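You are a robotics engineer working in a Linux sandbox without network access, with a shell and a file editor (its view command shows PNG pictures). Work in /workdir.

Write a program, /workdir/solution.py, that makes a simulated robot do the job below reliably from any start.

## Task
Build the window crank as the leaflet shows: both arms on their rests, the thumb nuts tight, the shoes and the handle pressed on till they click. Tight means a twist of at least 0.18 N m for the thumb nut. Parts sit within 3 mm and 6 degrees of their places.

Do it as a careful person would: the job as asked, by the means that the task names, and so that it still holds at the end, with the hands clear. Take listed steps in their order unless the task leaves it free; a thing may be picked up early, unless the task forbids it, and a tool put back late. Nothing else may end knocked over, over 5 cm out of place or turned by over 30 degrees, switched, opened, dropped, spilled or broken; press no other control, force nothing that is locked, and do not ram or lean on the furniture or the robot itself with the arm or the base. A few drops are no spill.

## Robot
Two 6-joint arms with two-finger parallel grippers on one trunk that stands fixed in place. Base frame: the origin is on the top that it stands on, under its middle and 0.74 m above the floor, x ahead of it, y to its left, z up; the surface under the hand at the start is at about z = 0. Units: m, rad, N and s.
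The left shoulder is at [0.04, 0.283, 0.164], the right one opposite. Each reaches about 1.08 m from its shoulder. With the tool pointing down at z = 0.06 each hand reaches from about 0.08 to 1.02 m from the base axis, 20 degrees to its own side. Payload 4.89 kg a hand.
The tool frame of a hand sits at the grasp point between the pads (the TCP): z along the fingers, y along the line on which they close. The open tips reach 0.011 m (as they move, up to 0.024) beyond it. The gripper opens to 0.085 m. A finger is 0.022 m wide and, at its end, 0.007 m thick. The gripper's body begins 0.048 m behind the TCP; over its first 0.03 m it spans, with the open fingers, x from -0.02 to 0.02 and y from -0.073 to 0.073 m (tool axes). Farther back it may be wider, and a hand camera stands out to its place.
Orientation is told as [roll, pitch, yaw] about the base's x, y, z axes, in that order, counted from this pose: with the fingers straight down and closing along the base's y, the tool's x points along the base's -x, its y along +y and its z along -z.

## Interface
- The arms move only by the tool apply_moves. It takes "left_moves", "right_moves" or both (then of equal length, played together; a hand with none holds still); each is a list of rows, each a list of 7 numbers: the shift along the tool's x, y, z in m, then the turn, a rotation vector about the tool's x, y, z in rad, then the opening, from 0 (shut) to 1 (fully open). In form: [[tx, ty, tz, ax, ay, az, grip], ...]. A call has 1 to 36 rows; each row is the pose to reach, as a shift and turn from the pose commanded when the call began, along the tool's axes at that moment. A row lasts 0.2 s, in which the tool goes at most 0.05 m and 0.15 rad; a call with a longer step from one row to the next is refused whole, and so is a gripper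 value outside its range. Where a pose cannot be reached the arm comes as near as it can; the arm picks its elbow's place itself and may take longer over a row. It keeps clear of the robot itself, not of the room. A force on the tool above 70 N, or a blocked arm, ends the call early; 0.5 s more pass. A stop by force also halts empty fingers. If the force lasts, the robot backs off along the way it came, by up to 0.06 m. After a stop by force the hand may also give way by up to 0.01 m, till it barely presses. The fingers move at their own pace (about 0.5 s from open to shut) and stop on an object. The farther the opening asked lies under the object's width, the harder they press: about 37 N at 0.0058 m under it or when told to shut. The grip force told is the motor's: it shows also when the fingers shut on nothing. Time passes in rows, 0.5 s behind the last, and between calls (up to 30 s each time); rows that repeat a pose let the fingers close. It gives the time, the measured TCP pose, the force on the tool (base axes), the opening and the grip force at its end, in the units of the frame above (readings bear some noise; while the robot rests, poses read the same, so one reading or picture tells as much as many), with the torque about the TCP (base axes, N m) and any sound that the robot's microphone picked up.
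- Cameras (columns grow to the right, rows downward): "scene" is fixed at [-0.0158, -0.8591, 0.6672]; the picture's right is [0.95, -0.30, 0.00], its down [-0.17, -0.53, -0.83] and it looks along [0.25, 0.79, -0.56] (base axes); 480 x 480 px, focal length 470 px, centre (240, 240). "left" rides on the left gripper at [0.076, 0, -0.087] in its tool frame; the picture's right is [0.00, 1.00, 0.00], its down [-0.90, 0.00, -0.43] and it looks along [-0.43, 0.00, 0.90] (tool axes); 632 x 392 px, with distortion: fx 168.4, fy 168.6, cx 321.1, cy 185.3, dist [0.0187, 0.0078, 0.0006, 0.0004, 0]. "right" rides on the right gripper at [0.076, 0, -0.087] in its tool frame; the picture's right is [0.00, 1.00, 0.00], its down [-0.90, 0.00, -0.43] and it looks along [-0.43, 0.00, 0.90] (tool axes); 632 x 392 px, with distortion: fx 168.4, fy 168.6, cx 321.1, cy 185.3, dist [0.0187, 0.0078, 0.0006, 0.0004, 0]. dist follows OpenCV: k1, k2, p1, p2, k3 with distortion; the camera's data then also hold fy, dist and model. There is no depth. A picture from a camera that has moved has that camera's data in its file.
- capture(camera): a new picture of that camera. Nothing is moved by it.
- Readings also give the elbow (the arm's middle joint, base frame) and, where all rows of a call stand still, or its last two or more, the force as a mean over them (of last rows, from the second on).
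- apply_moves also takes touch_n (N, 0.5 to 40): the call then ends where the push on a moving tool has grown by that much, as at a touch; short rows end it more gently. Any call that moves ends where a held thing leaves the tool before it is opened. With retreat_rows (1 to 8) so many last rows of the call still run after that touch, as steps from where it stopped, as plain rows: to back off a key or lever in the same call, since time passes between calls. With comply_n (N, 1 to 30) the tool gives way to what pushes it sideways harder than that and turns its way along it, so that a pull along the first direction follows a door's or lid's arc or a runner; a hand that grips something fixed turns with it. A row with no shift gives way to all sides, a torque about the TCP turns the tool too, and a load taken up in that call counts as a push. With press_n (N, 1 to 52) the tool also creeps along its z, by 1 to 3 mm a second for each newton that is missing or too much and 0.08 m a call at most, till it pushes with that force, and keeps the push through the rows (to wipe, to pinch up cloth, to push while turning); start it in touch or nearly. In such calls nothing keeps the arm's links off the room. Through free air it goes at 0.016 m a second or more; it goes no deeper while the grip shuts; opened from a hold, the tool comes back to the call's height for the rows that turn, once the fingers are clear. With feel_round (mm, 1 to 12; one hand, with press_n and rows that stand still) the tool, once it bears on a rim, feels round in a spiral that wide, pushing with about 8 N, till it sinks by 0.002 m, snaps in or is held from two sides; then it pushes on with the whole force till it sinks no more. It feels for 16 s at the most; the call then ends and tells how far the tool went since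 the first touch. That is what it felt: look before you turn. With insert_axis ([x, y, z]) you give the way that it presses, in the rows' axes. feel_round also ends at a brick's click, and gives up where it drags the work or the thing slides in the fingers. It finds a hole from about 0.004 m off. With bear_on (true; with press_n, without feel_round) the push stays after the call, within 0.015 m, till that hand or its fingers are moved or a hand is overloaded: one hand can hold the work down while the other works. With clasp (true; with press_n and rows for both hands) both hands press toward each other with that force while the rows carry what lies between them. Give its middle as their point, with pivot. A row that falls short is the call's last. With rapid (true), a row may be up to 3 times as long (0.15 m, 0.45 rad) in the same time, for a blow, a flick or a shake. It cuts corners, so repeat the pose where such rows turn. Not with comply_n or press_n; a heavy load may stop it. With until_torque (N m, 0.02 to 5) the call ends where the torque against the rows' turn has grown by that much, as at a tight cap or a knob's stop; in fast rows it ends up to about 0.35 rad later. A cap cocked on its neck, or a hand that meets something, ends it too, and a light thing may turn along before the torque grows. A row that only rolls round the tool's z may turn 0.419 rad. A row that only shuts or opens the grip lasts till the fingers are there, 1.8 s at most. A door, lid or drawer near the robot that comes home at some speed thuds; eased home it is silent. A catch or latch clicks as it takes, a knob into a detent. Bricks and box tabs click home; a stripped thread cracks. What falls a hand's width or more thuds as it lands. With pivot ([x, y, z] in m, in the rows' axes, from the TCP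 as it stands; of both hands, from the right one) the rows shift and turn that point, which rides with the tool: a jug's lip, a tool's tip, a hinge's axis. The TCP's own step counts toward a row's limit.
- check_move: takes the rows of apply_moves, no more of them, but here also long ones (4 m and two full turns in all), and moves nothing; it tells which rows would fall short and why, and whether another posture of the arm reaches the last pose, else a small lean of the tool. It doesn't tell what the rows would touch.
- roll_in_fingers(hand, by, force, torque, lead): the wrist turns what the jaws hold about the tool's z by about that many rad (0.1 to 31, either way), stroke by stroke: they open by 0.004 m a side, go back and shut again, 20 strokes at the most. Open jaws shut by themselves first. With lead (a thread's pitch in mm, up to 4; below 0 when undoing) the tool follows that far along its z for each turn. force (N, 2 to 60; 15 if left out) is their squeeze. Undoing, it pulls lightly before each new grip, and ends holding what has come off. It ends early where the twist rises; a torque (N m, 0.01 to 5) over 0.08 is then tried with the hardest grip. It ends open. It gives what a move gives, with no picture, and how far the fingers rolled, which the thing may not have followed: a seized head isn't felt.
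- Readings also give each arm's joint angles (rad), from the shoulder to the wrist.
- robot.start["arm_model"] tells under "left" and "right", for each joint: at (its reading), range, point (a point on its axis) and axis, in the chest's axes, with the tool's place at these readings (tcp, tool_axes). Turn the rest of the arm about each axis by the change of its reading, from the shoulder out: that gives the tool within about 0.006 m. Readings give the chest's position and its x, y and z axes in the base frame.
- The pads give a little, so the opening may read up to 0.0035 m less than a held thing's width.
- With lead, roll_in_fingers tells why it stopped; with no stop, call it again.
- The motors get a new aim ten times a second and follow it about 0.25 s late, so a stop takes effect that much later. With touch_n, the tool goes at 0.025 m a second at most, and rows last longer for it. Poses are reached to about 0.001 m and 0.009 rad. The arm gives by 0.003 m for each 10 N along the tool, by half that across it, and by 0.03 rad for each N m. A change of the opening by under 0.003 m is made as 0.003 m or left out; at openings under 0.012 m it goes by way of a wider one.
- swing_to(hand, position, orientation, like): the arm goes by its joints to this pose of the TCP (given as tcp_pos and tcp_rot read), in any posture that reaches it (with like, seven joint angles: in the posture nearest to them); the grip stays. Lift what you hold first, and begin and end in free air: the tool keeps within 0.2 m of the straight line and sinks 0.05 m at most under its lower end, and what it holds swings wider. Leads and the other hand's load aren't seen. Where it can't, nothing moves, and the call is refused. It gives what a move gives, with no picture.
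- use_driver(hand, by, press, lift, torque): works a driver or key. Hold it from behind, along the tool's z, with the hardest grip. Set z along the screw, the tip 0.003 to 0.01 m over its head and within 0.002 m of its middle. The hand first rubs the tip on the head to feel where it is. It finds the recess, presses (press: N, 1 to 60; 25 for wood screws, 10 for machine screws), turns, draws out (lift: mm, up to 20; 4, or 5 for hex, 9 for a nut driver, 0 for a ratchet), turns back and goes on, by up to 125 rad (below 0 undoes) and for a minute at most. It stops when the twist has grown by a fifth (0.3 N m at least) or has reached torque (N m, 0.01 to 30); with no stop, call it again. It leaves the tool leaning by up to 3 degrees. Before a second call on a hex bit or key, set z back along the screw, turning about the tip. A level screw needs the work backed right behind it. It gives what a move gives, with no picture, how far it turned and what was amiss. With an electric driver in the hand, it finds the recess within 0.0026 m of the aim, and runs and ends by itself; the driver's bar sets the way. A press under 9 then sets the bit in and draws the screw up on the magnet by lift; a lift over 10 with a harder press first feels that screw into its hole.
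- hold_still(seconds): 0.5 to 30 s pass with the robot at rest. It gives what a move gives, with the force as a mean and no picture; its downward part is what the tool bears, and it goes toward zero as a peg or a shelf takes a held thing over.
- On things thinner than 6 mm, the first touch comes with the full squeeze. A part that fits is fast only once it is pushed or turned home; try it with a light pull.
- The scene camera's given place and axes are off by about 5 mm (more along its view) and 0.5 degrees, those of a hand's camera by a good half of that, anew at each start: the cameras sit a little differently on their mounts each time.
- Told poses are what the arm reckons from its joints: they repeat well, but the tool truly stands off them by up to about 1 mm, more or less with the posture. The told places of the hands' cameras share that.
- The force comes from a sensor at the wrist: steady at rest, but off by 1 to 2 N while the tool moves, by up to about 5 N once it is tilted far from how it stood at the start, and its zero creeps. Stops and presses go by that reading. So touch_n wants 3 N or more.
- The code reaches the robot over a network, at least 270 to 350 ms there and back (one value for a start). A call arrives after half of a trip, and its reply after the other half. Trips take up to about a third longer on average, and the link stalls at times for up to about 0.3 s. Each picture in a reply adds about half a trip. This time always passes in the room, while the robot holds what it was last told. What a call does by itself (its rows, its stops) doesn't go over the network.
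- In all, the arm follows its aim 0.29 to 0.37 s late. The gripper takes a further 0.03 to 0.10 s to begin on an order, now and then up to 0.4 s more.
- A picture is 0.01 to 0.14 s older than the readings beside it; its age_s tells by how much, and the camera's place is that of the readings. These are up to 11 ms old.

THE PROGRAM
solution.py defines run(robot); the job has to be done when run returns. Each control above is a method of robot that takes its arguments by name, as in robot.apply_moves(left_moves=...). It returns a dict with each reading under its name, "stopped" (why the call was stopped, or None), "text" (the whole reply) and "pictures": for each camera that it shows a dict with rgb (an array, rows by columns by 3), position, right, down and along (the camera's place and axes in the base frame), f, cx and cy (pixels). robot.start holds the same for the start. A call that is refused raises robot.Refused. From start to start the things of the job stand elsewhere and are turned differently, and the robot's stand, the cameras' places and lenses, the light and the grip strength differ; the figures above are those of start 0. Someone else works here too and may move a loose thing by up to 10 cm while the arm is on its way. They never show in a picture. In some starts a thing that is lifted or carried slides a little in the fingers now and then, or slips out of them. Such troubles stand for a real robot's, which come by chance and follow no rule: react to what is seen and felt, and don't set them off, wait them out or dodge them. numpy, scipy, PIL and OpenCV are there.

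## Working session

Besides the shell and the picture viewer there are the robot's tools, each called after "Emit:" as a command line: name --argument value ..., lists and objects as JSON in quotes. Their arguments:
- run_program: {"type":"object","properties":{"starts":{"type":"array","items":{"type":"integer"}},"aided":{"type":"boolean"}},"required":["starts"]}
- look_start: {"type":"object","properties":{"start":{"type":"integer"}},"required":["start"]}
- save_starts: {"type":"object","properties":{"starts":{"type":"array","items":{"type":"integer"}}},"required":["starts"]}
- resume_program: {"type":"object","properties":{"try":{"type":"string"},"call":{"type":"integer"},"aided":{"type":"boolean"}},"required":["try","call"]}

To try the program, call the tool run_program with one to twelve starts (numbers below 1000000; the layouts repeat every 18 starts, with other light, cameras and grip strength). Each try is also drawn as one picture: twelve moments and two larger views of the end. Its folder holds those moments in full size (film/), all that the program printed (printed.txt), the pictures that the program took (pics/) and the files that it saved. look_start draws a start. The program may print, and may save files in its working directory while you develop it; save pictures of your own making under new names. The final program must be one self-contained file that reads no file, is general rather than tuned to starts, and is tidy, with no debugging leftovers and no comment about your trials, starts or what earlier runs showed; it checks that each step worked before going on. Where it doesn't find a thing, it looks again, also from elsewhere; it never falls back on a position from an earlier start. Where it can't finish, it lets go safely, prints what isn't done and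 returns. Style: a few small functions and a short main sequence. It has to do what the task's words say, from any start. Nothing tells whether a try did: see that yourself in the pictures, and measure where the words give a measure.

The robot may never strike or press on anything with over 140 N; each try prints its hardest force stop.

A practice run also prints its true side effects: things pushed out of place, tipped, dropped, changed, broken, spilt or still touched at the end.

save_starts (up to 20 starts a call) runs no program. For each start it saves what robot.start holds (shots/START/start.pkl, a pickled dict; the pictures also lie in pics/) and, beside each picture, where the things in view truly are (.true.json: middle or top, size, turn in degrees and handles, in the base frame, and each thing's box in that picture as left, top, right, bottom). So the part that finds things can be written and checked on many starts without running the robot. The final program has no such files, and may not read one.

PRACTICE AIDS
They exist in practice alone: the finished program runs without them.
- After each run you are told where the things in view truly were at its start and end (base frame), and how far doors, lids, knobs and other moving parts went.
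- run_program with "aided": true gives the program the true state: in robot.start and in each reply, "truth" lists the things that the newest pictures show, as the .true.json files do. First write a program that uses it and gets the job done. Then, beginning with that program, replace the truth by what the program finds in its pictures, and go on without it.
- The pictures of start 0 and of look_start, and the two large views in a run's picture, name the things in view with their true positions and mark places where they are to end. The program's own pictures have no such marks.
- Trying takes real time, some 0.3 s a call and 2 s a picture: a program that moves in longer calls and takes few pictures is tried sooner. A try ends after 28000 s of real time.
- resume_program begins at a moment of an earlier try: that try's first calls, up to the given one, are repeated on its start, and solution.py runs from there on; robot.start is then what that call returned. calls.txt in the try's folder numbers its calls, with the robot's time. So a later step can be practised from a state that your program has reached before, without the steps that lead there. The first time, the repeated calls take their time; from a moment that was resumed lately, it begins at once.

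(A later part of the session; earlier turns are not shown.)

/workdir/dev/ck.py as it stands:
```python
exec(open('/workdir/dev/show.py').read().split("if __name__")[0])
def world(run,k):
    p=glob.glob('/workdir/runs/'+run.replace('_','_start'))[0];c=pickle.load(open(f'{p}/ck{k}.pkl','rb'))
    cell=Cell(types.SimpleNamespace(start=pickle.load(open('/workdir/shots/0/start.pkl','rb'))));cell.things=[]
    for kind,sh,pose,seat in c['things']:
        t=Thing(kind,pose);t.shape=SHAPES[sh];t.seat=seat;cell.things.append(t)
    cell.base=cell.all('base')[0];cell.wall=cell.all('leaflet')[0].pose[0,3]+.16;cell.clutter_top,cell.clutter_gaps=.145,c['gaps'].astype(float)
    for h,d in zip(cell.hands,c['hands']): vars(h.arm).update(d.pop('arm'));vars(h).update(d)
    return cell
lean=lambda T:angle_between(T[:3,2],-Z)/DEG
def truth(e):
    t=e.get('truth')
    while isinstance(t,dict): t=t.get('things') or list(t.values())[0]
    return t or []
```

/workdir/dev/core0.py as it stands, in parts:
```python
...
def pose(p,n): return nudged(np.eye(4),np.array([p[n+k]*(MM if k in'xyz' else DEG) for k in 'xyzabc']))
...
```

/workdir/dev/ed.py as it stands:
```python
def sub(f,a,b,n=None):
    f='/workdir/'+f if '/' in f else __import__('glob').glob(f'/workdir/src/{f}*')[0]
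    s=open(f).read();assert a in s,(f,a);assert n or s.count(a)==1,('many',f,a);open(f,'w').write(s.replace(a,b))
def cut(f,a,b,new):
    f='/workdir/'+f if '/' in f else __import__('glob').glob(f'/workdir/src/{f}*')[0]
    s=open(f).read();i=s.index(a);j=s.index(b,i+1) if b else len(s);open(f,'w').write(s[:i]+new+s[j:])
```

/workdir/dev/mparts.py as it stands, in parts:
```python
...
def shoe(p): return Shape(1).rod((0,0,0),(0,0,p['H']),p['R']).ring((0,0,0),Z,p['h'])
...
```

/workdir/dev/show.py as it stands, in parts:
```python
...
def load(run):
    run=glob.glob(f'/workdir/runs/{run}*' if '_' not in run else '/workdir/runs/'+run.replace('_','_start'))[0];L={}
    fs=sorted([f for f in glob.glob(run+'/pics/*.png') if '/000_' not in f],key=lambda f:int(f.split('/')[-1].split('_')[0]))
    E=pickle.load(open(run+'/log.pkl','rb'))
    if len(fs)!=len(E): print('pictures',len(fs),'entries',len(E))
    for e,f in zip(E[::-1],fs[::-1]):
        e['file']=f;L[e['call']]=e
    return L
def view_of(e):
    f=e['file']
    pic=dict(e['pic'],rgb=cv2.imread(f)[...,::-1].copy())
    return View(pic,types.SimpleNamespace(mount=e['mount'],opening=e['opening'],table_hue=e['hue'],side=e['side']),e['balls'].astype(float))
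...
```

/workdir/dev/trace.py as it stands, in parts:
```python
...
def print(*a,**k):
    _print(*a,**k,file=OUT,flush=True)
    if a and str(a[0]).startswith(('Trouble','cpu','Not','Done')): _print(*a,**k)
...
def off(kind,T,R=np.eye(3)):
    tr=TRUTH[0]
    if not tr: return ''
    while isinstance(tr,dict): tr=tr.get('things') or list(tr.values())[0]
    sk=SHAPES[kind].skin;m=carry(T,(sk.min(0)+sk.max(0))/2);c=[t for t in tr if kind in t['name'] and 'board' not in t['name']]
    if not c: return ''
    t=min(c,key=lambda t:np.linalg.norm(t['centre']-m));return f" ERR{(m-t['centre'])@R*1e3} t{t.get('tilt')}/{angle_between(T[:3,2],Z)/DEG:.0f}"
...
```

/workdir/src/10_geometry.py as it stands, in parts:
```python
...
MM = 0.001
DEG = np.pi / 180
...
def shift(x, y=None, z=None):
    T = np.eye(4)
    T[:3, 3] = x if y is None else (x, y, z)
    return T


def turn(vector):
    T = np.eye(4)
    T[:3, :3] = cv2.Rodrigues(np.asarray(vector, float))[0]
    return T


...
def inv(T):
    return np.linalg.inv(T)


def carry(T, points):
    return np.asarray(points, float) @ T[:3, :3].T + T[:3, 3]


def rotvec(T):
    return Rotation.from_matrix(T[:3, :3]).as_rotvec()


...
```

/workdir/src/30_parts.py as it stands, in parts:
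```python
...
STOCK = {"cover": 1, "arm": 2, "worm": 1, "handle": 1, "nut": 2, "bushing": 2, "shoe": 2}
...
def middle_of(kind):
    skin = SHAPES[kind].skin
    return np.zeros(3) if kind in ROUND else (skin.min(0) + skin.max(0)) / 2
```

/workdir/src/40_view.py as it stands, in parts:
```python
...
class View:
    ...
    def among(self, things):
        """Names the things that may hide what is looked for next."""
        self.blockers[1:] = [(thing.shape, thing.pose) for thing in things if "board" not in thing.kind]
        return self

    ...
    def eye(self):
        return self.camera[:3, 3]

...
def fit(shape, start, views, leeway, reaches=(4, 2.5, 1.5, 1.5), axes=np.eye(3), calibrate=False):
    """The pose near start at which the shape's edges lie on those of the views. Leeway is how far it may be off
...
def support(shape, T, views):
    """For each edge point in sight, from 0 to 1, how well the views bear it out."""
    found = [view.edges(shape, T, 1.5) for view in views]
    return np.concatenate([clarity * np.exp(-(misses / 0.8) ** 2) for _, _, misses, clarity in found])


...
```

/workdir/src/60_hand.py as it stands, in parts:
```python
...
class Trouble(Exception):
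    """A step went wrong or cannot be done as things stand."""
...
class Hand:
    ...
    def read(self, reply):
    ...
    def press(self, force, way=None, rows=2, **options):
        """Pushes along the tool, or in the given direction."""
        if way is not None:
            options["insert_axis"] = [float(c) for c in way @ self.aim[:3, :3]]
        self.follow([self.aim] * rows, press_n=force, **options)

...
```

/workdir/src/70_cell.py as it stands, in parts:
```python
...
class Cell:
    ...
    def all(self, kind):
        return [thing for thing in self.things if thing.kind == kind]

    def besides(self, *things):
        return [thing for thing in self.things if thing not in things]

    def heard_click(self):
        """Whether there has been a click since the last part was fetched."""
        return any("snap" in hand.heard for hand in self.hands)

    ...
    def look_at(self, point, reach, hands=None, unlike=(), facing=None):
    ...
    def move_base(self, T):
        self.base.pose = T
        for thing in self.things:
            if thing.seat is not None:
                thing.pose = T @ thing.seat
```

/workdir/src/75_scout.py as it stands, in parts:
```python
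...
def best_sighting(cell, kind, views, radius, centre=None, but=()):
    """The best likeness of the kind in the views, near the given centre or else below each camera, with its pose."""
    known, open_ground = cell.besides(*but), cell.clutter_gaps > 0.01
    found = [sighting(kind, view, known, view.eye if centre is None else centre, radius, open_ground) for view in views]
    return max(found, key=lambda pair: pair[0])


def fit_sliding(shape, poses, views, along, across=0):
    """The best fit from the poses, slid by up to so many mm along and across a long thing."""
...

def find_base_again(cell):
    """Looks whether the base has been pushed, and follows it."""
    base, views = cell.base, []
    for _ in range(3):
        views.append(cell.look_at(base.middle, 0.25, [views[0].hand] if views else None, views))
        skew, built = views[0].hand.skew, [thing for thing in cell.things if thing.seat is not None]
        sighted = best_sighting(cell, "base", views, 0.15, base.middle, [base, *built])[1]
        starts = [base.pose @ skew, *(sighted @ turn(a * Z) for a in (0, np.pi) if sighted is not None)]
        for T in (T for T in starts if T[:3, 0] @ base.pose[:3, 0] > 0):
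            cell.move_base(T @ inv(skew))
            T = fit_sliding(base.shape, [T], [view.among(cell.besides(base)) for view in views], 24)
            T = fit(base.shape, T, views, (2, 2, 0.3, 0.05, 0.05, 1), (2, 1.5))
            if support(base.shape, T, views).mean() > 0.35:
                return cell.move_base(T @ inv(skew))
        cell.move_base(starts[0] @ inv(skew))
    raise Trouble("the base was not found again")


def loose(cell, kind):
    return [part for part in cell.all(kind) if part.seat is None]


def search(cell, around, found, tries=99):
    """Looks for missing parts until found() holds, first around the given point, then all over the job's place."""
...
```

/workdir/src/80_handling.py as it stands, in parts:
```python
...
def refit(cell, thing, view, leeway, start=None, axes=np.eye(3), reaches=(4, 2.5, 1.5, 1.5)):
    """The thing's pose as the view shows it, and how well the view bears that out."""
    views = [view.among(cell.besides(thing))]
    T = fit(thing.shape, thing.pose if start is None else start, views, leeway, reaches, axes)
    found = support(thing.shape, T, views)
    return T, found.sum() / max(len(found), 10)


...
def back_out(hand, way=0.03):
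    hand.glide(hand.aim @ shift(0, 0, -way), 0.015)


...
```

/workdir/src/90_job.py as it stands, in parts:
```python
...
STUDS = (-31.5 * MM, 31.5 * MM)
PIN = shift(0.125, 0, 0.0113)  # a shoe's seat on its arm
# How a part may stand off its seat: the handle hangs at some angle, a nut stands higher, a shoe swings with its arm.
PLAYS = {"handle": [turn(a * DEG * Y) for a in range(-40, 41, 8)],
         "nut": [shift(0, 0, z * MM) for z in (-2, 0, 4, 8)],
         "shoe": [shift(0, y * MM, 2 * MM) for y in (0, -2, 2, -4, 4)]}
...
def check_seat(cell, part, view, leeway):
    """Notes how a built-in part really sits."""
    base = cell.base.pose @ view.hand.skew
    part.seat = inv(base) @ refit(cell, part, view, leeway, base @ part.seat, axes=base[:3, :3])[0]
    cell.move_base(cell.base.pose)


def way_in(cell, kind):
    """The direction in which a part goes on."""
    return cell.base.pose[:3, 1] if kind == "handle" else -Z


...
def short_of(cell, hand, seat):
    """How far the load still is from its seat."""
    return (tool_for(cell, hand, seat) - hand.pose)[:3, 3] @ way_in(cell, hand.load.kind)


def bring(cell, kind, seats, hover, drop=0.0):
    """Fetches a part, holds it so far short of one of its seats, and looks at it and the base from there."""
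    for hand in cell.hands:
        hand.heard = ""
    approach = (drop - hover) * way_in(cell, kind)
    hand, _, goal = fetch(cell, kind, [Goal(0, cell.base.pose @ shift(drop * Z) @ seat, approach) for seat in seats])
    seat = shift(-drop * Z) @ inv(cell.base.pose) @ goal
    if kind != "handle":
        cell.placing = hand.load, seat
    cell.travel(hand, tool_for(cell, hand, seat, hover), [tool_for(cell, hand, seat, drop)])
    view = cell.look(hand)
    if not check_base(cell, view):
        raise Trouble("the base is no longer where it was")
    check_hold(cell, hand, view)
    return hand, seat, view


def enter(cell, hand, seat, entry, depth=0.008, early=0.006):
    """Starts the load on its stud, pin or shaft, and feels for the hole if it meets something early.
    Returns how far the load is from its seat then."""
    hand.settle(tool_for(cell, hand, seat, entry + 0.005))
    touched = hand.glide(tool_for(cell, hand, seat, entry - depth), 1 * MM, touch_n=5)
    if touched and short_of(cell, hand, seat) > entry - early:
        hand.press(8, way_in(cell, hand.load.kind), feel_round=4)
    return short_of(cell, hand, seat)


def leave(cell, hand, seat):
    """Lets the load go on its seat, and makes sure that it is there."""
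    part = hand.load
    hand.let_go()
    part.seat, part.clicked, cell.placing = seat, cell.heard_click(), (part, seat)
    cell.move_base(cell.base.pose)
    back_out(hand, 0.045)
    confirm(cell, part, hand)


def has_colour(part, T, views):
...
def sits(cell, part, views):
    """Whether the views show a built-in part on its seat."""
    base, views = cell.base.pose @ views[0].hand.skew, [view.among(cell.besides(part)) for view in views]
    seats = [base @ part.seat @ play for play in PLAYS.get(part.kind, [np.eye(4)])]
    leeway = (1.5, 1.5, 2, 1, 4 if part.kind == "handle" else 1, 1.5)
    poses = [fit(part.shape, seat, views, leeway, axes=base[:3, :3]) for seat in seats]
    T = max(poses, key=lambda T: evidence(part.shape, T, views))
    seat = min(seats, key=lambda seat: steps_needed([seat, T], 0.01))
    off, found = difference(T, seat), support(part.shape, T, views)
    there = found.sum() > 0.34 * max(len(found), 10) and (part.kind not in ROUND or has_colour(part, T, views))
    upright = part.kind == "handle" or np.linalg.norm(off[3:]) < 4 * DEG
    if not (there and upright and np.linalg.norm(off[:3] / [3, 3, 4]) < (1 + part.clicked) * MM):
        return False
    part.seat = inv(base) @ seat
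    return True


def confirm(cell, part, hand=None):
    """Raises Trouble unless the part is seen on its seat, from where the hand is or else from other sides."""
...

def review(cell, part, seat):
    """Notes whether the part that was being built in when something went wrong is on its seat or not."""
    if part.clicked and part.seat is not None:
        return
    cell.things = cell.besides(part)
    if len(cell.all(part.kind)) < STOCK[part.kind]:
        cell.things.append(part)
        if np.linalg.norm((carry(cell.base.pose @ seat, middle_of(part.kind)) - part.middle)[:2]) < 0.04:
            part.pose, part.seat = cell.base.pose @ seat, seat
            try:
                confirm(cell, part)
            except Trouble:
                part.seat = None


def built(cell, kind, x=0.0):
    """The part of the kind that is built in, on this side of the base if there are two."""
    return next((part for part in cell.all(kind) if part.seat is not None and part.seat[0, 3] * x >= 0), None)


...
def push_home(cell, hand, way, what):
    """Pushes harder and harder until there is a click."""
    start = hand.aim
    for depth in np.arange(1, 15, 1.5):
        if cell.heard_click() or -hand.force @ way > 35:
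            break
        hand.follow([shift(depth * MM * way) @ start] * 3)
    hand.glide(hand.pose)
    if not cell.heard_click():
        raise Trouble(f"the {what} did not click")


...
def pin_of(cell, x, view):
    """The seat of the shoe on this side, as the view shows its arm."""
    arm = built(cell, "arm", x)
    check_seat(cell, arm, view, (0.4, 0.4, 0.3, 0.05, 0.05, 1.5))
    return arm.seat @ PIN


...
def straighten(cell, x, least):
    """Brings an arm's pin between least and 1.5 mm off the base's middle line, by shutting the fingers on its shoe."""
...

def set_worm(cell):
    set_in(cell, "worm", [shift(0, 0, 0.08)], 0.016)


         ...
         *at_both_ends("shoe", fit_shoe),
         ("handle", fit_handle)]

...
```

```bash
cd /workdir && cp -r src /tmp/src_bak3 && python3 - <<'E'
exec(open('dev/ed.py').read())
sub('90','''    """Starts the load on its stud, pin or shaft, and feels for the hole if it meets something early.
    Returns how far the load is from its seat then."""''','''    """Starts the load on its stud, pin or shaft. If it meets something early, pushes a little, and then feels for
    the hole. Returns how far the load is from its seat then."""''')
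sub('90','''    if touched and short_of(cell, hand, seat) > entry - early:
        hand.press(8, way_in(cell, hand.load.kind), feel_round=4)
''','''    for options in ({}, {"feel_round": 4}):
        if touched and short_of(cell, hand, seat) > entry - early:
            hand.press(8, way_in(cell, hand.load.kind), **options)
''')
sub('90','''    """Lets the load go on its seat, and makes sure that it is there."""''','''    """Lets the load go on its seat, and makes sure that it is there unless it was heard to click home."""''')
sub('90','''    back_out(hand, 0.045)
    confirm(cell, part, hand)
''','''    back_out(hand, 0.045)
    if not part.clicked:
        confirm(cell, part, hand)
''')
sub('90','''np.linalg.norm(off[:3] / [3, 3, 4]) < (1 + part.clicked) * MM):''','''np.linalg.norm(off[:3] / [3, 3, 4]) < MM):''')
sub('90','''    if part.clicked and part.seat is not None:
        return
''','''    if part.clicked or cell.heard_click():
        part.seat, part.clicked = seat, True
        return cell.move_base(cell.base.pose)
''')
cut('75','def find_base_again','def loose(','''def find_base_again(cell):
    """Looks whether the base has been pushed, and follows it."""
    base, views, built = cell.base, [], [thing for thing in cell.things if thing.seat is not None]
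    for _ in range(3):
        views.append(cell.look_at(base.middle, 0.25, [view.hand for view in views[:1]], views))
        skew, sighted = views[0].hand.skew, best_sighting(cell, "base", views, 0.15, base.middle, [base, *built])[1]
        starts = [base.pose @ skew, *(sighted @ turn(a * Z) for a in (0, np.pi) if sighted is not None)]
        starts = [T for T in starts if T[:3, 0] @ base.pose[:3, 0] > 0]
        T = fit_sliding(base.shape, starts, [view.among(cell.besides(base, *built)) for view in views], 24, 12)
        cell.move_base(T @ inv(skew))
        seen = [view.among(cell.besides(base)) for view in views]
        T = fit(base.shape, T, seen, (2, 2, 0.3, 0.05, 0.05, 1), (2, 1.5))
        if len(views) > 1 and support(base.shape, T, seen).mean() > 0.35:
            return cell.move_base(T @ inv(skew))
        cell.move_base(starts[0] @ inv(skew))
    raise Trouble("the base was not found again")


''')
E
grep -n "clicked\|placing" src/*.py; sed -n '/^def find_base_again/,/^def loose/p' src/75_scout.py; sed -n 1,60p src/40_view.py | grep -n "class Thing" -A22; grep -n "class Thing" -A22 src/*.py | cut -c1-150
```

```text
src/30_parts.py:105:        self.clicked = False
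src/70_cell.py:31:        self.placing = None  # the part that is being built in, and its seat
src/90_job.py:55:        cell.placing = hand.load, seat
src/90_job.py:79:    part.seat, part.clicked, cell.placing = seat, cell.heard_click(), (part, seat)
src/90_job.py:82:    if not part.clicked:
src/90_job.py:126:    if part.clicked or cell.heard_click():
src/90_job.py:127:        part.seat, part.clicked = seat, True
src/90_job.py:191:    cell.placing = nut, nut.seat
src/90_job.py:260:    cell.placing = shoe, arm_seat(x) @ PIN
src/90_job.py:269:    shoe.clicked = True
src/90_job.py:331:    cell.barred, cell.placing = [], None
src/90_job.py:339:            if cell.placing:
src/90_job.py:340:                review(cell, *cell.placing)
def find_base_again(cell):
    """Looks whether the base has been pushed, and follows it."""
    base, views, built = cell.base, [], [thing for thing in cell.things if thing.seat is not None]
    for _ in range(3):
        views.append(cell.look_at(base.middle, 0.25, [view.hand for view in views[:1]], views))
        skew, sighted = views[0].hand.skew, best_sighting(cell, "base", views, 0.15, base.middle, [base, *built])[1]
        starts = [base.pose @ skew, *(sighted @ turn(a * Z) for a in (0, np.pi) if sighted is not None)]
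        starts = [T for T in starts if T[:3, 0] @ base.pose[:3, 0] > 0]
        T = fit_sliding(base.shape, starts, [view.among(cell.besides(base, *built)) for view in views], 24, 12)
        cell.move_base(T @ inv(skew))
        seen = [view.among(cell.besides(base)) for view in views]
        T = fit(base.shape, T, seen, (2, 2, 0.3, 0.05, 0.05, 1), (2, 1.5))
        if len(views) > 1 and support(base.shape, T, seen).mean() > 0.35:
            return cell.move_base(T @ inv(skew))
        cell.move_base(starts[0] @ inv(skew))
    raise Trouble("the base was not found again")


def loose(cell, kind):
src/30_parts.py:98:class Thing:
src/30_parts.py-99-    """Something on the bench. A part that has been built in has a seat: its pose in the base's frame."""
src/30_parts.py-100-
src/30_parts.py-101-    def __init__(self, kind, pose):
src/30_parts.py-102-        self.kind, self.pose, self.seat = kind, pose, None
src/30_parts.py-103-        self.shape = SHAPES[kind]
src/30_parts.py-104-        self.width = 0.0  # between the pads, while it is held
src/30_parts.py-105-        self.clicked = False
src/30_parts.py-106-        self.fallen = False  # it may lie anyhow, and on the work as well
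src/30_parts.py-107-
src/30_parts.py-108-    @property
src/30_parts.py-109-    def middle(self):
src/30_parts.py-110-        return carry(self.pose, middle_of(self.kind))
src/30_parts.py-111-
src/30_parts.py-112-
src/30_parts.py-113-@functools.cache
src/30_parts.py-114-def middle_of(kind):
src/30_parts.py-115-    skin = SHAPES[kind].skin
src/30_parts.py-116-    return np.zeros(3) if kind in ROUND else (skin.min(0) + skin.max(0)) / 2
src/30_parts.py-117-
src/30_parts.py-118-
```

```bash
cd /workdir && python3 - <<'E'
import re,glob,collections
C=collections.Counter()
for f in sorted(glob.glob('runs/04*/trace.txt')+glob.glob('runs/05*/trace.txt')):
    step=''
    for l in open(f):
        if l[0].isalpha() and not l.startswith(('Trouble','cpu')): step=l.strip().replace('first ','').replace('second ','')
        m=re.search(r'heard: ([a-z ,]*)',l)
        if m: C[step,m[1]]+=1
print(C)
E
python3 - <<'E'
exec(open('dev/ed.py').read())
sub('30','''        self.clicked = False
''','')
sub('90','''    if kind != "handle":
        cell.placing = hand.load, seat
''','''    cell.placing = hand.load, seat
''')
sub('90','''    part.seat, part.clicked, cell.placing = seat, cell.heard_click(), (part, seat)
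''','''    part.seat, cell.placing = seat, (part, seat)
''')
sub('90','''    if not part.clicked:
        confirm''','''    if not cell.heard_click():
        confirm''')
cut('90','def review(','def built(','''def review(cell, part, seat):
    """Notes whether the part that was being built in when something went wrong is on its seat or not.
    One that has clicked is; a handle that has not must come off again."""
    if cell.heard_click():
        part.seat = seat
        return cell.move_base(cell.base.pose)
    cell.things = cell.besides(part)
    if len(cell.all(part.kind)) < STOCK[part.kind]:
        cell.things.append(part)
        off = carry(cell.base.pose @ seat, middle_of(part.kind)) - part.middle
        if part.kind != "handle" and np.linalg.norm(off[:2]) < 0.04:
            part.pose, part.seat = cell.base.pose @ seat, seat
            with contextlib.suppress(Trouble):
                return confirm(cell, part)
            part.seat = None


''')
sub('90','''    shoe.clicked = True
''','')
sub('90','''    """Notes how a built-in part really sits."""
    base = cell.base.pose @ view.hand.skew
    part.seat = inv(base) @ refit(cell, part, view, leeway, base @ part.seat, axes=base[:3, :3])[0]
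    cell.move_base(cell.base.pose)
''','''    """Notes how a built-in part really sits. Returns whether the view shows it."""
    base = cell.base.pose @ view.hand.skew
    T, sureness = refit(cell, part, view, leeway, base @ part.seat, axes=base[:3, :3])
    if sureness > 0.15:
        part.seat = inv(base) @ T
        cell.move_base(cell.base.pose)
    return sureness > 0.15
''')
sub('90','''    check_seat(cell, arm, view, (0.4, 0.4, 0.3, 0.05, 0.05, 1.5))
''','''    if not check_seat(cell, arm, view, (0.4, 0.4, 0.3, 0.05, 0.05, 1.5)):
        raise Trouble("the arm does not show on its rest")
''')
sub('90','''def set_worm(cell):''','''def check_arms(cell):
    """Makes sure that pressing the handle on has left both arms on their rests."""
    find_base_again(cell)
    for x in STUDS:
        straighten(cell, x, -1.5 * MM)


def set_worm(cell):''')
sub('90','''         ("handle", fit_handle)]''','''         ("handle", fit_handle),
         ("last check of the arms", check_arms)]''')
# the handle is no longer judged by sight
sub('90','''# How a part may stand off its seat: the handle hangs at some angle, a nut stands higher, a shoe swings with its arm.
PLAYS = {"handle": [turn(a * DEG * Y) for a in range(-40, 41, 8)],
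         "nut": [shift(0, 0, z * MM) for z in (-2, 0, 4, 8)],''','''# How a part may stand off its seat: a nut stands higher, a shoe swings with its arm.
PLAYS = {"nut": [shift(0, 0, z * MM) for z in (-2, 0, 4, 8)],''')
sub('90','''    leeway = (1.5, 1.5, 2, 1, 4 if part.kind == "handle" else 1, 1.5)
    poses = [fit(part.shape, seat, views, leeway, axes=base[:3, :3]) for seat in seats]
''','''    poses = [fit(part.shape, seat, views, (1.5, 1.5, 2, 1, 1, 1.5), axes=base[:3, :3]) for seat in seats]
''')
sub('90','''    upright = part.kind == "handle" or np.linalg.norm(off[3:]) < 4 * DEG
    if not (there and upright and np.linalg.norm(off[:3] / [3, 3, 4]) < MM):
''','''    if not (there and np.linalg.norm(off[3:]) < 4 * DEG and np.linalg.norm(off[:3] / [3, 3, 4]) < MM):
''')
E
sed -n '/^def review/,/^def built/p' src/90_job.py
cat > /tmp/t4.py <<'E'
exec(open('/workdir/dev/ck.py').read())
import time
L=load('060_171');print(sorted(L))
for calls in ((651,654,661),(661,664,667),(664,667,670),(670,654,651)):
    cell=world('060_171',13);it=iter(calls);n=[0]
    def la(*a,**k):
        c=next(it);n[0]+=1;e=L[c];v=view_of(e);v.hand.skew=np.eye(4);return v
    cell.look_at=la;t=time.time();p0=cell.base.pose[:3,3]
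    try: find_base_again(cell)
    except Trouble as e: print(e)
    b=[x for x in truth(L[calls[0]]) if 'base' in x['name']][0]
    print(calls,n,p0*1e3,cell.base.pose[:3,3]*1e3,rotvec(cell.base.pose)[2]/DEG,np.array(b['centre'])*1e3,b['yaw'],round(time.time()-t))
E
./py /tmp/t4.py
```

```text
Counter({('shoe clicked', 'snap'): 81, ('handle', 'snap'): 49, ('shoe', 'snap'): 12, ('bushing', 'thud '): 2, ('arm', 'thud'): 1, ('arm', 'thud '): 1})
def review(cell, part, seat):
    """Notes whether the part that was being built in when something went wrong is on its seat or not.
    One that has clicked is; a handle that has not must come off again."""
    if cell.heard_click():
        part.seat = seat
        return cell.move_base(cell.base.pose)
    cell.things = cell.besides(part)
    if len(cell.all(part.kind)) < STOCK[part.kind]:
        cell.things.append(part)
        off = carry(cell.base.pose @ seat, middle_of(part.kind)) - part.middle
        if part.kind != "handle" and np.linalg.norm(off[:2]) < 0.04:
            part.pose, part.seat = cell.base.pose @ seat, seat
            with contextlib.suppress(Trouble):
                return confirm(cell, part)
            part.seat = None


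def built(cell, kind, x=0.0):
pictures 43 entries 42
[567, 570, 574, 578, 586, 589, 592, 595, 598, 601, 604, 607, 610, 614, 618, 622, 643, 651, 654, 659, 664, 667, 670, 673, 676, 679, 682, 685, 689, 693, 704, 707, 710, 713, 716, 719, 722, 726, 730, 740, 743, 752]
(651, 654, 661) [2] [258.4  44.8  -0. ] [247.   35.8  -0.3] 137.3958862491883 [247.  34.  56.] 138.0 4Traceback (most recent call last):
  File "/tmp/t4.py", line 9, in <module>
    try: find_base_again(cell)
         ~~~~~~~~~~~~~~~^^^^^^
  File "/workdir/src/75_scout.py", line 157, in find_base_again
    views.append(cell.look_at(base.middle, 0.25, [view.hand for view in views[:1]], views))
                 ~~~~~~~~~~~~^^^^^^^^^^^^^^^^^^^^^^^^^^^^^^^^^^^^^^^^^^^^^^^^^^^^^^^^^^^^^
  File "/tmp/t4.py", line 7, in la
    c=next(it);n[0]+=1;e=L[c];v=view_of(e);v.hand.skew=np.eye(4);return v
                         ~^^^
KeyError: 661
```

```bash
cd /workdir && sed -i 's/661/659/g' /tmp/t4.py && ./py /tmp/t4.py | tail -4
```

```text
(651, 654, 659) [2] [258.4  44.8  -0. ] [247.   35.8  -0.3] 137.3958862491883 [247.  34.  56.] 138.0 4
(659, 664, 667) [2] [258.4  44.8  -0. ] [247.2  35.3   0.1] 137.8088767945023 [247.  34.  56.] 138.0 4
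(664, 667, 670) [2] [258.4  44.8  -0. ] [247.7  34.1  -0. ] 138.3466867850464 [247.  34.  56.] 138.0 3
(670, 654, 651) [2] [258.4  44.8  -0. ] [248.8  35.1   0.5] 137.78450930970757 [247.  34.  56.] 138.0 4
```

```bash
cd /workdir && cat > /tmp/inj1.py <<'E'
INJECT=(1.0,25)
class _R:
    n=0
    def integers(s,a,b): return 9
    def random(s): s.n+=1;return 0.0 if s.n==1 else 1.0
RND=_R()
E
./mk /workdir/runs/052_start171/ck13.pkl 99 /tmp/inj1.py
```

```text
    def random(s): s.n+=1;return 0.0 if s.n==1 else 1.0
RND=_R()
```

Emit:
resume_program --try "052_start171" --call 562 --aided true

```text
start 171: the program ran to its end; ended at 1802 s after 115 calls; force stops 0; side effects: none; picture: runs/061_start171/film.png
truly, at the start (base frame, m): crank operator base middle [0.259, 0.044, 0.056], turned 137.0 degrees; bushing middle [0.18, 0.411, 0.015], turned 149.0 degrees; gear arm middle [0.315, 0.419, 0.028], turned -173.0 degrees; bushing middle [0.202, 0.349, 0.015], turned 96.0 degrees; gear arm middle [0.326, 0.33, 0.028], turned -173.0 degrees; worm shaft middle [0.355, -0.235, 0.025], turned -90.0 degrees; gear cover middle [0.255, -0.285, 0.018], turned -90.0 degrees; slide shoe middle [0.203, 0.277, 0.016], turned 157.0 degrees; thumb nut middle [0.191, -0.351, 0.018], turned 71.0 degrees; slide shoe middle [0.155, 0.311, 0.016], turned 132.0 degrees; thumb nut middle [0.217, -0.186, 0.012], turned -11.0 degrees; crank handle middle [0.169, -0.286, 0.019], turned -20.0 degrees; leaflet middle [0.542, 0.028, 0.133], turned -89.0 degrees; gear parts board middle [0.277, 0.369, 0.011], turned -83.0 degrees; faucet body middle [0.35, 0.69, 0.071], turned -90.0 degrees
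truly, at the end (base frame, m): crank operator base middle [0.257, 0.044, 0.056], turned 137.0 degrees; gear arm middle [0.193, 0.104, 0.085], turned 137.0 degrees; gear arm middle [0.321, -0.016, 0.085], turned -44.0 degrees; worm shaft middle [0.267, 0.054, 0.08], turned -75.0 degrees; gear cover middle [0.257, 0.044, 0.092], turned -44.0 degrees; slide shoe middle [0.371, -0.064, 0.089], turned 145.0 degrees; thumb nut middle [0.234, 0.065, 0.109], turned 129.0 degrees; slide shoe middle [0.143, 0.151, 0.089], turned 47.0 degrees; thumb nut middle [0.28, 0.022, 0.109], turned -2.0 degrees; crank handle middle [0.308, 0.098, 0.053], turned 137.0 degrees; leaflet middle [0.542, 0.028, 0.133], turned -89.0 degrees; gear parts board middle [0.277, 0.369, 0.011], turned -83.0 degrees; worm parts board middle [0.28, -0.285, 0.013], turned -90.0 degrees
Trouble: the handle slipped out of the fingers
judge arm1 arm1 wor1 cov0 sho1 nut0 sho1 nut1 han1
cpu 47 calls 677
```

```bash
cd /workdir && cat $(ls -d runs/* | tail -1)/trace.txt | grep -v "plan handle [0-9]*s None\|   hunt" | cut -c1-220 | head -60
```

```text
== step 13 at call 562
handle
 #570 inspect handle True [ 192.7 -258.1   18.5] tilt0 5s ERR[ 0.6  1.3 -0.5] t90/0
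  plan handle 0s left cost0.1 lean0/0 goal[294.5  82.3  80. ] tilt0
  #574 refit handle d[-0.  -0.1 -0.1] r[ 0.  -0.  -0.1] s0.67 ERR[ 0.5  1.2 -0.6] t90/0
  #578 refit handle held d[-0.2  0.2 -0. ] r[-0.   0.2 -0.1] s0.49 ERR[1.  0.7 0.7] t90/0
  #579 picked o6.8
  #582 INJECTED drop at row 9
Trouble: the handle slipped out of the fingers
 #607 HUNT handle True b[-159.9  237.7   18. ] 24s ERR[ 0.1  1.  -0.5] t90/2
 #613 inspect handle True [ 221.9 -204.5   18.5] tilt0 5s ERR[ 0.4  1.  -0.5] t90/0
  plan handle 0s left cost-0.0 lean0/0 goal[293.6  82.7  80.2] tilt0
  #617 refit handle d[-0.7 -0.3 -0.1] r[0.  0.  0.2] s0.71 ERR[-0.2  0.6 -0.7] t90/0
  #621 refit handle held d[-0.3  0.4 -0. ] r[0.  0.2 0.3] s0.53 ERR[0.4 0.3 0.7] t89/0
  #622 picked o6.8
  #625 refit base d[-0.3  0.4 -0. ] r[-0.   0.  -0.4] s0.61 ERR[0.3 1.6 0.1] t0/0
  #625 HOLD handle x24 d[-0.3 -0.9  0.3] r[-0.5  0.6 -0.8] ev-4>29 ERR[-0.2 -0.3  0.3] t90/1 1s
  #625 refit worm held d[-0.9  1.3 -0.1] r[-0.1 -0.   0.9] s0.27 ERR[ 1.2 -0.4  0.2] t90/0
   entered 2.5
  #636 apply l {} p[286.5 108.6  99.1] f[12.5 12.1  4.3] o7.1 heard: snap
== step 14 at call 639
last check of the arms
  #649 refit base d[0.3 1.2 0.1] r[-0.  -0.   0.2] s0.60 ERR[ 0.8  1.7 -0.5] t0/0
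  #649 refit arm held d[ 0.3 -0.1 -0.1] r[-0.  -0.  -0.3] s0.77 ERR[ 1.7 -1.3 -1. ] t0/0
   pin [-156.8    1.6   88.7]
  #665 refit base d[ 0.1  0.2 -0. ] r[ 0.  -0.  -0.1] s0.73 ERR[ 0.9  1.9 -0.5] t0/0
  #665 refit arm held d[ 0.3 -0.2 -0.1] r[ 0.  -0.   0.7] s0.82 ERR[ 1.3 -1.5 -1.1] t0/0
   pin [-156.6   -0.1   88.5]
  #668 refit base d[-0.7 -2.6  0. ] r[0. 0. 0.] s0.68 ERR[ 0.2 -0.7 -0.5] t0/0
  #668 refit arm held d[-0.2 -0.3 -0. ] r[ 0.   0.  -0.1] s0.44 ERR[-2.4 -0.3 -0.8] t0/0
   pin [155.4   0.7  88.9]
== step 15 at call 668
cpu 47 calls 677
```

```bash
cd /workdir && ./mk
```

```text
RESUME=None
STOP=99
```

Emit:
run_program --starts '[173,174,178,179,180,181,182,183]' --aided true

```text
start 173: the program ran to its end; ended at 1610 s after 615 calls; force stops 0; side effects: none; picture: runs/062_start173/film.png
truly, at the start (base frame, m): crank operator base middle [0.386, -0.065, 0.056], turned -87.0 degrees; bushing middle [0.247, 0.181, 0.015], turned 57.0 degrees; gear arm middle [0.373, 0.27, 0.028], turned 180.0 degrees; bushing middle [0.263, 0.333, 0.006], turned -40.0 degrees; gear arm middle [0.373, 0.18, 0.028], turned 180.0 degrees; worm shaft middle [0.402, -0.346, 0.025], turned -91.0 degrees; gear cover middle [0.324, -0.441, 0.018], turned -118.0 degrees; slide shoe middle [0.188, 0.174, 0.016], turned 110.0 degrees; thumb nut middle [0.22, -0.315, 0.018], turned -89.0 degrees; slide shoe middle [0.171, 0.272, 0.007], turned 140.0 degrees; thumb nut middle [0.33, -0.295, 0.012], turned -36.0 degrees; crank handle middle [0.215, -0.392, 0.019], turned -21.0 degrees; leaflet middle [0.59, -0.08, 0.133], turned -90.0 degrees; gear parts board middle [0.33, 0.225, 0.011], turned -90.0 degrees; worm parts board middle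 [0.326, -0.394, 0.013], turned -91.0 degrees; faucet body middle [0.4, 0.59, 0.071], turned -90.0 degrees
truly, at the end (base frame, m): crank operator base middle [0.383, -0.064, 0.056], turned -87.0 degrees; gear arm middle [0.388, -0.151, 0.085], turned -87.0 degrees; bushing middle [0.384, -0.095, 0.072], turned -116.0 degrees; gear arm middle [0.379, 0.024, 0.085], turned 93.0 degrees; worm shaft middle [0.369, -0.064, 0.08], turned 71.0 degrees; gear cover middle [0.383, -0.064, 0.092], turned 93.0 degrees; slide shoe middle [0.376, 0.092, 0.089], turned 172.0 degrees; thumb nut middle [0.385, -0.095, 0.109], turned -71.0 degrees; slide shoe middle [0.392, -0.219, 0.089], turned -22.0 degrees; thumb nut middle [0.382, -0.032, 0.109], turned -113.0 degrees; crank handle middle [0.309, -0.068, 0.053], turned -87.0 degrees; leaflet middle [0.59, -0.08, 0.133], turned -90.0 degrees; gear parts board middle [0.33, 0.225, 0.011], turned -90.0 degrees; worm parts board middle [0.326, -0.394, 0.013], turned -91.0 degrees
judge arm1 arm1 wor1 cov0 sho1 nut1 sho2 nut1 han1
cpu 175 calls 615

start 174: the program ran to its end; ended at 1604 s after 632 calls; force stops 0; side effects: none; picture: runs/062_start174/film.png
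truly, at the start (base frame, m): crank operator base middle [0.417, 0.03, 0.056], turned -89.0 degrees; bushing middle [0.291, 0.39, 0.015], turned -110.0 degrees; gear arm middle [0.423, 0.421, 0.028], turned -170.0 degrees; bushing middle [0.17, 0.3, 0.006], turned 70.0 degrees; gear arm middle [0.439, 0.332, 0.028], turned -170.0 degrees; worm shaft middle [0.405, -0.235, 0.025], turned -90.0 degrees; gear cover middle [0.312, -0.321, 0.018], turned 93.0 degrees; slide shoe middle [0.304, 0.222, 0.007], turned 30.0 degrees; thumb nut middle [0.441, -0.175, 0.013], turned 90.0 degrees; slide shoe middle [0.263, 0.342, 0.016], turned -65.0 degrees; thumb nut middle [0.486, -0.392, 0.009], turned -152.0 degrees; leaflet middle [0.593, 0.019, 0.133], turned -89.0 degrees; gear parts board middle [0.388, 0.369, 0.011], turned -80.0 degrees; faucet body middle [0.4, 0.69, 0.071], turned -90.0 degrees; worm parts board middle [0.33, -0.285, 0.013], turned -90.0 degrees
truly, at the end (base frame, m): crank operator base middle [0.417, 0.029, 0.056], turned -89.0 degrees; gear arm middle [0.42, -0.06, 0.085], turned -89.0 degrees; gear arm middle [0.416, 0.116, 0.085], turned 91.0 degrees; worm shaft middle [0.403, 0.029, 0.08], turned 89.0 degrees; gear cover middle [0.418, 0.029, 0.092], turned 91.0 degrees; slide shoe middle [0.415, 0.185, 0.089], turned 28.0 degrees; thumb nut middle [0.416, 0.06, 0.109], turned 53.0 degrees; slide shoe middle [0.422, -0.128, 0.089], turned -123.0 degrees; thumb nut middle [0.418, -0.003, 0.109], turned 85.0 degrees; crank handle middle [0.343, 0.025, 0.053], turned -89.0 degrees; leaflet middle [0.593, 0.019, 0.133], turned -89.0 degrees; worm parts board middle [0.33, -0.286, 0.013], turned -90.0 degrees; gear parts board middle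 [0.388, 0.369, 0.011], turned -80.0 degrees
judge arm2 arm2 wor1 cov1 sho1 nut1 sho2 nut1 han3
cpu 180 calls 632

start 178: the program ran to its end; ended at 1610 s after 629 calls; force stops 0; side effects: none; picture: runs/062_start178/film.png
truly, at the start (base frame, m): crank operator base middle [0.364, -0.02, 0.056], turned -93.0 degrees; bushing middle [0.204, 0.164, 0.006], turned -114.0 degrees; gear arm middle [0.373, 0.32, 0.028], turned 180.0 degrees; gear arm middle [0.373, 0.23, 0.028], turned 180.0 degrees; worm shaft middle [0.386, -0.274, 0.025], turned -87.0 degrees; gear cover middle [0.199, -0.438, 0.013], turned 8.0 degrees; slide shoe middle [0.223, 0.218, 0.016], turned -150.0 degrees; thumb nut middle [0.41, -0.308, 0.018], turned -79.0 degrees; slide shoe middle [0.176, 0.236, 0.007], turned 146.0 degrees; thumb nut middle [0.276, -0.293, 0.018], turned -122.0 degrees; crank handle middle [0.203, -0.335, 0.019], turned -17.0 degrees; leaflet middle [0.594, -0.015, 0.133], turned -90.0 degrees; worm parts board middle [0.314, -0.329, 0.013], turned -87.0 degrees; gear parts board middle [0.33, 0.275, 0.011], turned -90.0 degrees
truly, at the end (base frame, m): crank operator base middle [0.363, -0.018, 0.056], turned -93.0 degrees; gear arm middle [0.36, -0.106, 0.085], turned -93.0 degrees; gear arm middle [0.368, 0.07, 0.085], turned 87.0 degrees; worm shaft middle [0.349, -0.018, 0.08], turned 83.0 degrees; gear cover middle [0.364, -0.019, 0.092], turned 88.0 degrees; slide shoe middle [0.371, 0.138, 0.089], turned -152.0 degrees; thumb nut middle [0.362, -0.05, 0.109], turned -60.0 degrees; slide shoe middle [0.357, -0.174, 0.089], turned 6.0 degrees; thumb nut middle [0.365, 0.013, 0.109], turned -118.0 degrees; crank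 handle middle [0.289, -0.016, 0.053], turned -93.0 degrees; leaflet middle [0.594, -0.015, 0.133], turned -90.0 degrees; gear parts board middle [0.33, 0.275, 0.011], turned -90.0 degrees; worm parts board middle [0.314, -0.329, 0.013], turned -87.0 degrees
Trouble: the bushing slipped out of the fingers
Trouble: the cover slipped out of the fingers
judge arm2 arm1 wor1 cov1 sho1 nut1 sho2 nut1 han2
cpu 226 calls 629

start 179: the program ran to its end; ended at 1521 s after 608 calls; force stops 0; side effects: none; picture: runs/062_start179/film.png
truly, at the start (base frame, m): crank operator base middle [0.336, 0.015, 0.056], turned -115.0 degrees; bushing middle [0.25, 0.263, 0.015], turned 1.0 degrees; gear arm middle [0.338, 0.4, 0.028], turned -169.0 degrees; bushing middle [0.17, 0.307, 0.015], turned -154.0 degrees; gear arm middle [0.356, 0.312, 0.028], turned -169.0 degrees; worm shaft middle [0.389, -0.234, 0.025], turned -91.0 degrees; gear cover middle [0.468, -0.332, 0.015], turned -4.0 degrees; slide shoe middle [0.244, 0.344, 0.016], turned -147.0 degrees; thumb nut middle [0.46, -0.392, 0.009], turned -176.0 degrees; slide shoe middle [0.213, 0.225, 0.007], turned -167.0 degrees; thumb nut middle [0.332, -0.363, 0.018], turned 175.0 degrees; crank handle middle [0.202, -0.282, 0.019], turned -21.0 degrees; leaflet middle [0.581, -0.05, 0.133], turned -89.0 degrees; worm parts board middle [0.313, -0.283, 0.013], turned -91.0 degrees; gear parts board middle [0.304, 0.348, 0.011], turned -79.0 degrees
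truly, at the end (base frame, m): crank operator base middle [0.339, 0.012, 0.056], turned -115.0 degrees; gear arm middle [0.301, -0.069, 0.085], turned -115.0 degrees; gear arm middle [0.376, 0.091, 0.085], turned 65.0 degrees; worm shaft middle [0.325, 0.018, 0.08], turned -109.0 degrees; gear cover middle [0.338, 0.012, 0.092], turned 65.0 degrees; slide shoe middle [0.272, -0.131, 0.089], turned 175.0 degrees; thumb nut middle [0.325, -0.017, 0.109], turned -119.0 degrees; slide shoe middle [0.405, 0.153, 0.089], turned 138.0 degrees; thumb nut middle [0.352, 0.04, 0.109], turned -144.0 degrees; crank handle middle [0.271, 0.044, 0.053], turned -115.0 degrees; leaflet middle [0.581, -0.05, 0.133], turned -89.0 degrees; worm parts board middle [0.313, -0.283, 0.013], turned -91.0 degrees; gear parts board middle [0.304, 0.348, 0.011], turned -79.0 degrees
Trouble: the handle does not go on
judge arm1 arm1 wor1 cov1 sho1 nut1 sho1 nut1 han0
cpu 170 calls 608

start 180: the program ran to its end; ended at 1783 s after 755 calls; force stops 0; side effects: none; picture: runs/062_start180/film.png
truly, at the start (base frame, m): crank operator base middle [0.333, -0.049, 0.056], turned -90.0 degrees; bushing middle [0.281, 0.162, 0.011], turned 177.0 degrees; gear arm middle [0.308, 0.315, 0.028], turned 177.0 degrees; bushing middle [0.318, 0.367, 0.011], turned -97.0 degrees; gear arm middle [0.303, 0.225, 0.028], turned 177.0 degrees; worm shaft middle [0.355, -0.285, 0.025], turned -90.0 degrees; gear cover middle [0.365, -0.437, 0.015], turned 161.0 degrees; thumb nut middle [0.265, -0.441, 0.009], turned 176.0 degrees; thumb nut middle [0.442, -0.339, 0.009], turned -85.0 degrees; crank handle middle [0.169, -0.335, 0.019], turned -21.0 degrees; leaflet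 middle [0.535, 0.03, 0.133], turned -89.0 degrees; worm parts board middle [0.28, -0.335, 0.013], turned -90.0 degrees; gear parts board middle [0.262, 0.272, 0.011], turned -93.0 degrees
truly, at the end (base frame, m): crank operator base middle [0.331, -0.048, 0.056], turned -90.0 degrees; gear arm middle [0.331, -0.136, 0.085], turned -90.0 degrees; gear arm middle [0.332, 0.04, 0.085], turned 90.0 degrees; worm shaft middle [0.317, -0.048, 0.08], turned 35.0 degrees; gear cover middle [0.331, -0.048, 0.092], turned -90.0 degrees; slide shoe middle [0.331, -0.204, 0.089], turned -145.0 degrees; thumb nut middle [0.331, -0.08, 0.109], turned -160.0 degrees; slide shoe middle [0.332, 0.108, 0.089], turned 105.0 degrees; thumb nut middle [0.331, -0.017, 0.109], turned -65.0 degrees; crank handle middle [0.257, -0.048, 0.053], turned -90.0 degrees; leaflet middle [0.535, 0.03, 0.133], turned -89.0 degrees; worm parts board middle [0.28, -0.335, 0.013], turned -90.0 degrees; gear parts board middle [0.262, 0.272, 0.011], turned -93.0 degrees
Trouble: the arm does not lie straight on its rest
judge arm0 arm1 wor1 cov0 sho1 nut0 sho1 nut0 han1
cpu 187 calls 755

start 181: the program ran to its end; ended at 1839 s after 705 calls; force stops 0; side effects: none; picture: runs/062_start181/film.png
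truly, at the start (base frame, m): crank operator base middle [0.321, 0.015, 0.056], turned -91.0 degrees; gear arm middle [0.356, 0.378, 0.028], turned 176.0 degrees; bushing middle [0.361, 0.429, 0.011], turned 128.0 degrees; gear arm middle [0.35, 0.288, 0.028], turned 176.0 degrees; worm shaft middle [0.405, -0.235, 0.025], turned -90.0 degrees; gear cover middle [0.305, -0.285, 0.018], turned -90.0 degrees; slide shoe middle [0.236, 0.425, 0.016], turned -146.0 degrees; thumb nut middle [0.473, -0.334, 0.018], turned 75.0 degrees; slide shoe middle [0.468, 0.326, 0.007], turned -141.0 degrees; thumb nut middle [0.176, -0.353, 0.01], turned -3.0 degrees; crank handle middle [0.219, -0.286, 0.019], turned -20.0 degrees; leaflet middle [0.59, 0.02, 0.133], turned -90.0 degrees; faucet body middle [0.4, 0.69, 0.071], turned -90.0 degrees; gear parts board middle [0.31, 0.336, 0.011], turned -94.0 degrees; worm parts board middle [0.33, -0.285, 0.013], turned -90.0 degrees
truly, at the end (base frame, m): crank operator base middle [0.322, 0.014, 0.056], turned -91.0 degrees; gear arm middle [0.32, -0.075, 0.085], turned -91.0 degrees; gear arm middle [0.324, 0.101, 0.085], turned 88.0 degrees; worm shaft middle [0.307, 0.014, 0.08], turned 84.0 degrees; gear cover middle [0.322, 0.014, 0.092], turned -92.0 degrees; slide shoe middle [0.319, -0.143, 0.089], turned -131.0 degrees; thumb nut middle [0.322, 0.045, 0.109], turned 139.0 degrees; slide shoe middle [0.326, 0.17, 0.089], turned -143.0 degrees; thumb nut middle [0.321, -0.018, 0.109], turned -5.0 degrees; crank handle middle [0.247, 0.015, 0.053], turned -91.0 degrees; leaflet middle [0.59, 0.02, 0.133], turned -90.0 degrees; worm parts board middle [0.33, -0.285, 0.013], turned -90.0 degrees; gear parts board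 middle [0.31, 0.336, 0.011], turned -94.0 degrees
Trouble: the arm does not go down to its seat
Trouble: the nut slipped out of the fingers
Trouble: the fingers did not close on the shoe
judge arm1 arm2 wor0 cov0 sho0 nut1 sho1 nut1 han0
cpu 224 calls 705

start 182: the program ran to its end; ended at 1434 s after 534 calls; force stops 0; side effects: none; picture: runs/062_start182/film.png
truly, at the start (base frame, m): crank operator base middle [0.36, -0.048, 0.056], turned -89.0 degrees; bushing middle [0.265, 0.358, 0.015], turned 108.0 degrees; gear arm middle [0.373, 0.32, 0.028], turned 180.0 degrees; bushing middle [0.189, 0.38, 0.006], turned 99.0 degrees; gear arm middle [0.373, 0.23, 0.028], turned 180.0 degrees; worm shaft middle [0.405, -0.285, 0.025], turned -90.0 degrees; gear cover middle [0.343, -0.44, 0.014], turned 11.0 degrees; slide shoe middle [0.23, 0.306, 0.016], turned -2.0 degrees; thumb nut middle [0.462, -0.232, 0.009], turned -142.0 degrees; slide shoe middle [0.215, 0.193, 0.016], turned 22.0 degrees; thumb nut middle [0.4, -0.345, 0.018], turned 29.0 degrees; crank handle middle [0.219, -0.336, 0.019], turned -21.0 degrees; leaflet middle [0.59, -0.03, 0.133], turned -90.0 degrees; worm parts board middle [0.33, -0.335, 0.013], turned -90.0 degrees; gear parts board middle [0.33, 0.275, 0.011], turned -90.0 degrees
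truly, at the end (base frame, m): crank operator base middle [0.361, -0.046, 0.056], turned -89.0 degrees; gear arm middle [0.363, -0.134, 0.085], turned -89.0 degrees; gear arm middle [0.359, 0.041, 0.085], turned 91.0 degrees; worm shaft middle [0.345, -0.047, 0.08], turned -80.0 degrees; gear cover middle [0.36, -0.047, 0.092], turned 91.0 degrees; slide shoe middle [0.365, -0.203, 0.089], turned -76.0 degrees; thumb nut middle [0.36, -0.015, 0.109], turned -117.0 degrees; slide shoe middle [0.358, 0.11, 0.089], turned 23.0 degrees; thumb nut middle [0.361, -0.078, 0.109], turned 54.0 degrees; crank handle middle [0.285, -0.047, 0.053], turned -89.0 degrees; leaflet middle [0.59, -0.03, 0.133], turned -90.0 degrees; worm parts board middle [0.33, -0.335, 0.013], turned -90.0 degrees; gear parts board middle [0.33, 0.275, 0.011], turned -90.0 degrees
judge arm1 arm2 wor1 cov1 sho1 nut1 sho1 nut1 han1
cpu 151 calls 534

start 183: the program ran to its end; ended at 1511 s after 583 calls; force stops 0; side effects: none; picture: runs/062_start183/film.png
truly, at the start (base frame, m): crank operator base middle [0.315, 0.111, 0.056], turned -122.0 degrees; bushing middle [0.324, 0.529, 0.006], turned 74.0 degrees; gear arm middle [0.366, 0.461, 0.028], turned 179.0 degrees; bushing middle [0.259, 0.418, 0.015], turned -108.0 degrees; gear arm middle [0.365, 0.371, 0.028], turned 179.0 degrees; worm shaft middle [0.405, -0.135, 0.025], turned -90.0 degrees; gear cover middle [0.305, -0.185, 0.018], turned -90.0 degrees; slide shoe middle [0.203, 0.528, 0.007], turned -123.0 degrees; thumb nut middle [0.272, -0.269, 0.018], turned 2.0 degrees; slide shoe middle [0.159, 0.332, 0.009], turned 88.0 degrees; thumb nut middle [0.424, -0.273, 0.018], turned -157.0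 degrees; crank handle middle [0.219, -0.186, 0.019], turned -21.0 degrees; leaflet middle [0.593, 0.119, 0.133], turned -89.0 degrees; faucet body middle [0.4, 0.79, 0.071], turned -90.0 degrees; worm parts board middle [0.33, -0.185, 0.013], turned -90.0 degrees; gear parts board middle [0.322, 0.416, 0.011], turned -91.0 degrees
truly, at the end (base frame, m): crank operator base middle [0.317, 0.109, 0.056], turned -122.0 degrees; gear arm middle [0.27, 0.034, 0.085], turned -122.0 degrees; gear arm middle [0.364, 0.184, 0.085], turned 58.0 degrees; worm shaft middle [0.304, 0.117, 0.08], turned -119.0 degrees; gear cover middle [0.317, 0.109, 0.092], turned -123.0 degrees; slide shoe middle [0.234, -0.024, 0.089], turned -31.0 degrees; thumb nut middle [0.334, 0.135, 0.109], turned 39.0 degrees; slide shoe middle [0.401, 0.242, 0.089], turned 59.0 degrees; thumb nut middle [0.3, 0.082, 0.109], turned -106.0 degrees; crank handle middle [0.254, 0.151, 0.053], turned -122.0 degrees; leaflet middle [0.593, 0.119, 0.133], turned -89.0 degrees; gear parts board middle [0.322, 0.416, 0.011], turned -91.0 degrees; worm parts board middle [0.33, -0.185, 0.013], turned -90.0 degrees
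judge arm0 arm0 wor0 cov0 sho0 nut1 sho1 nut0 han2
cpu 153 calls 583
```

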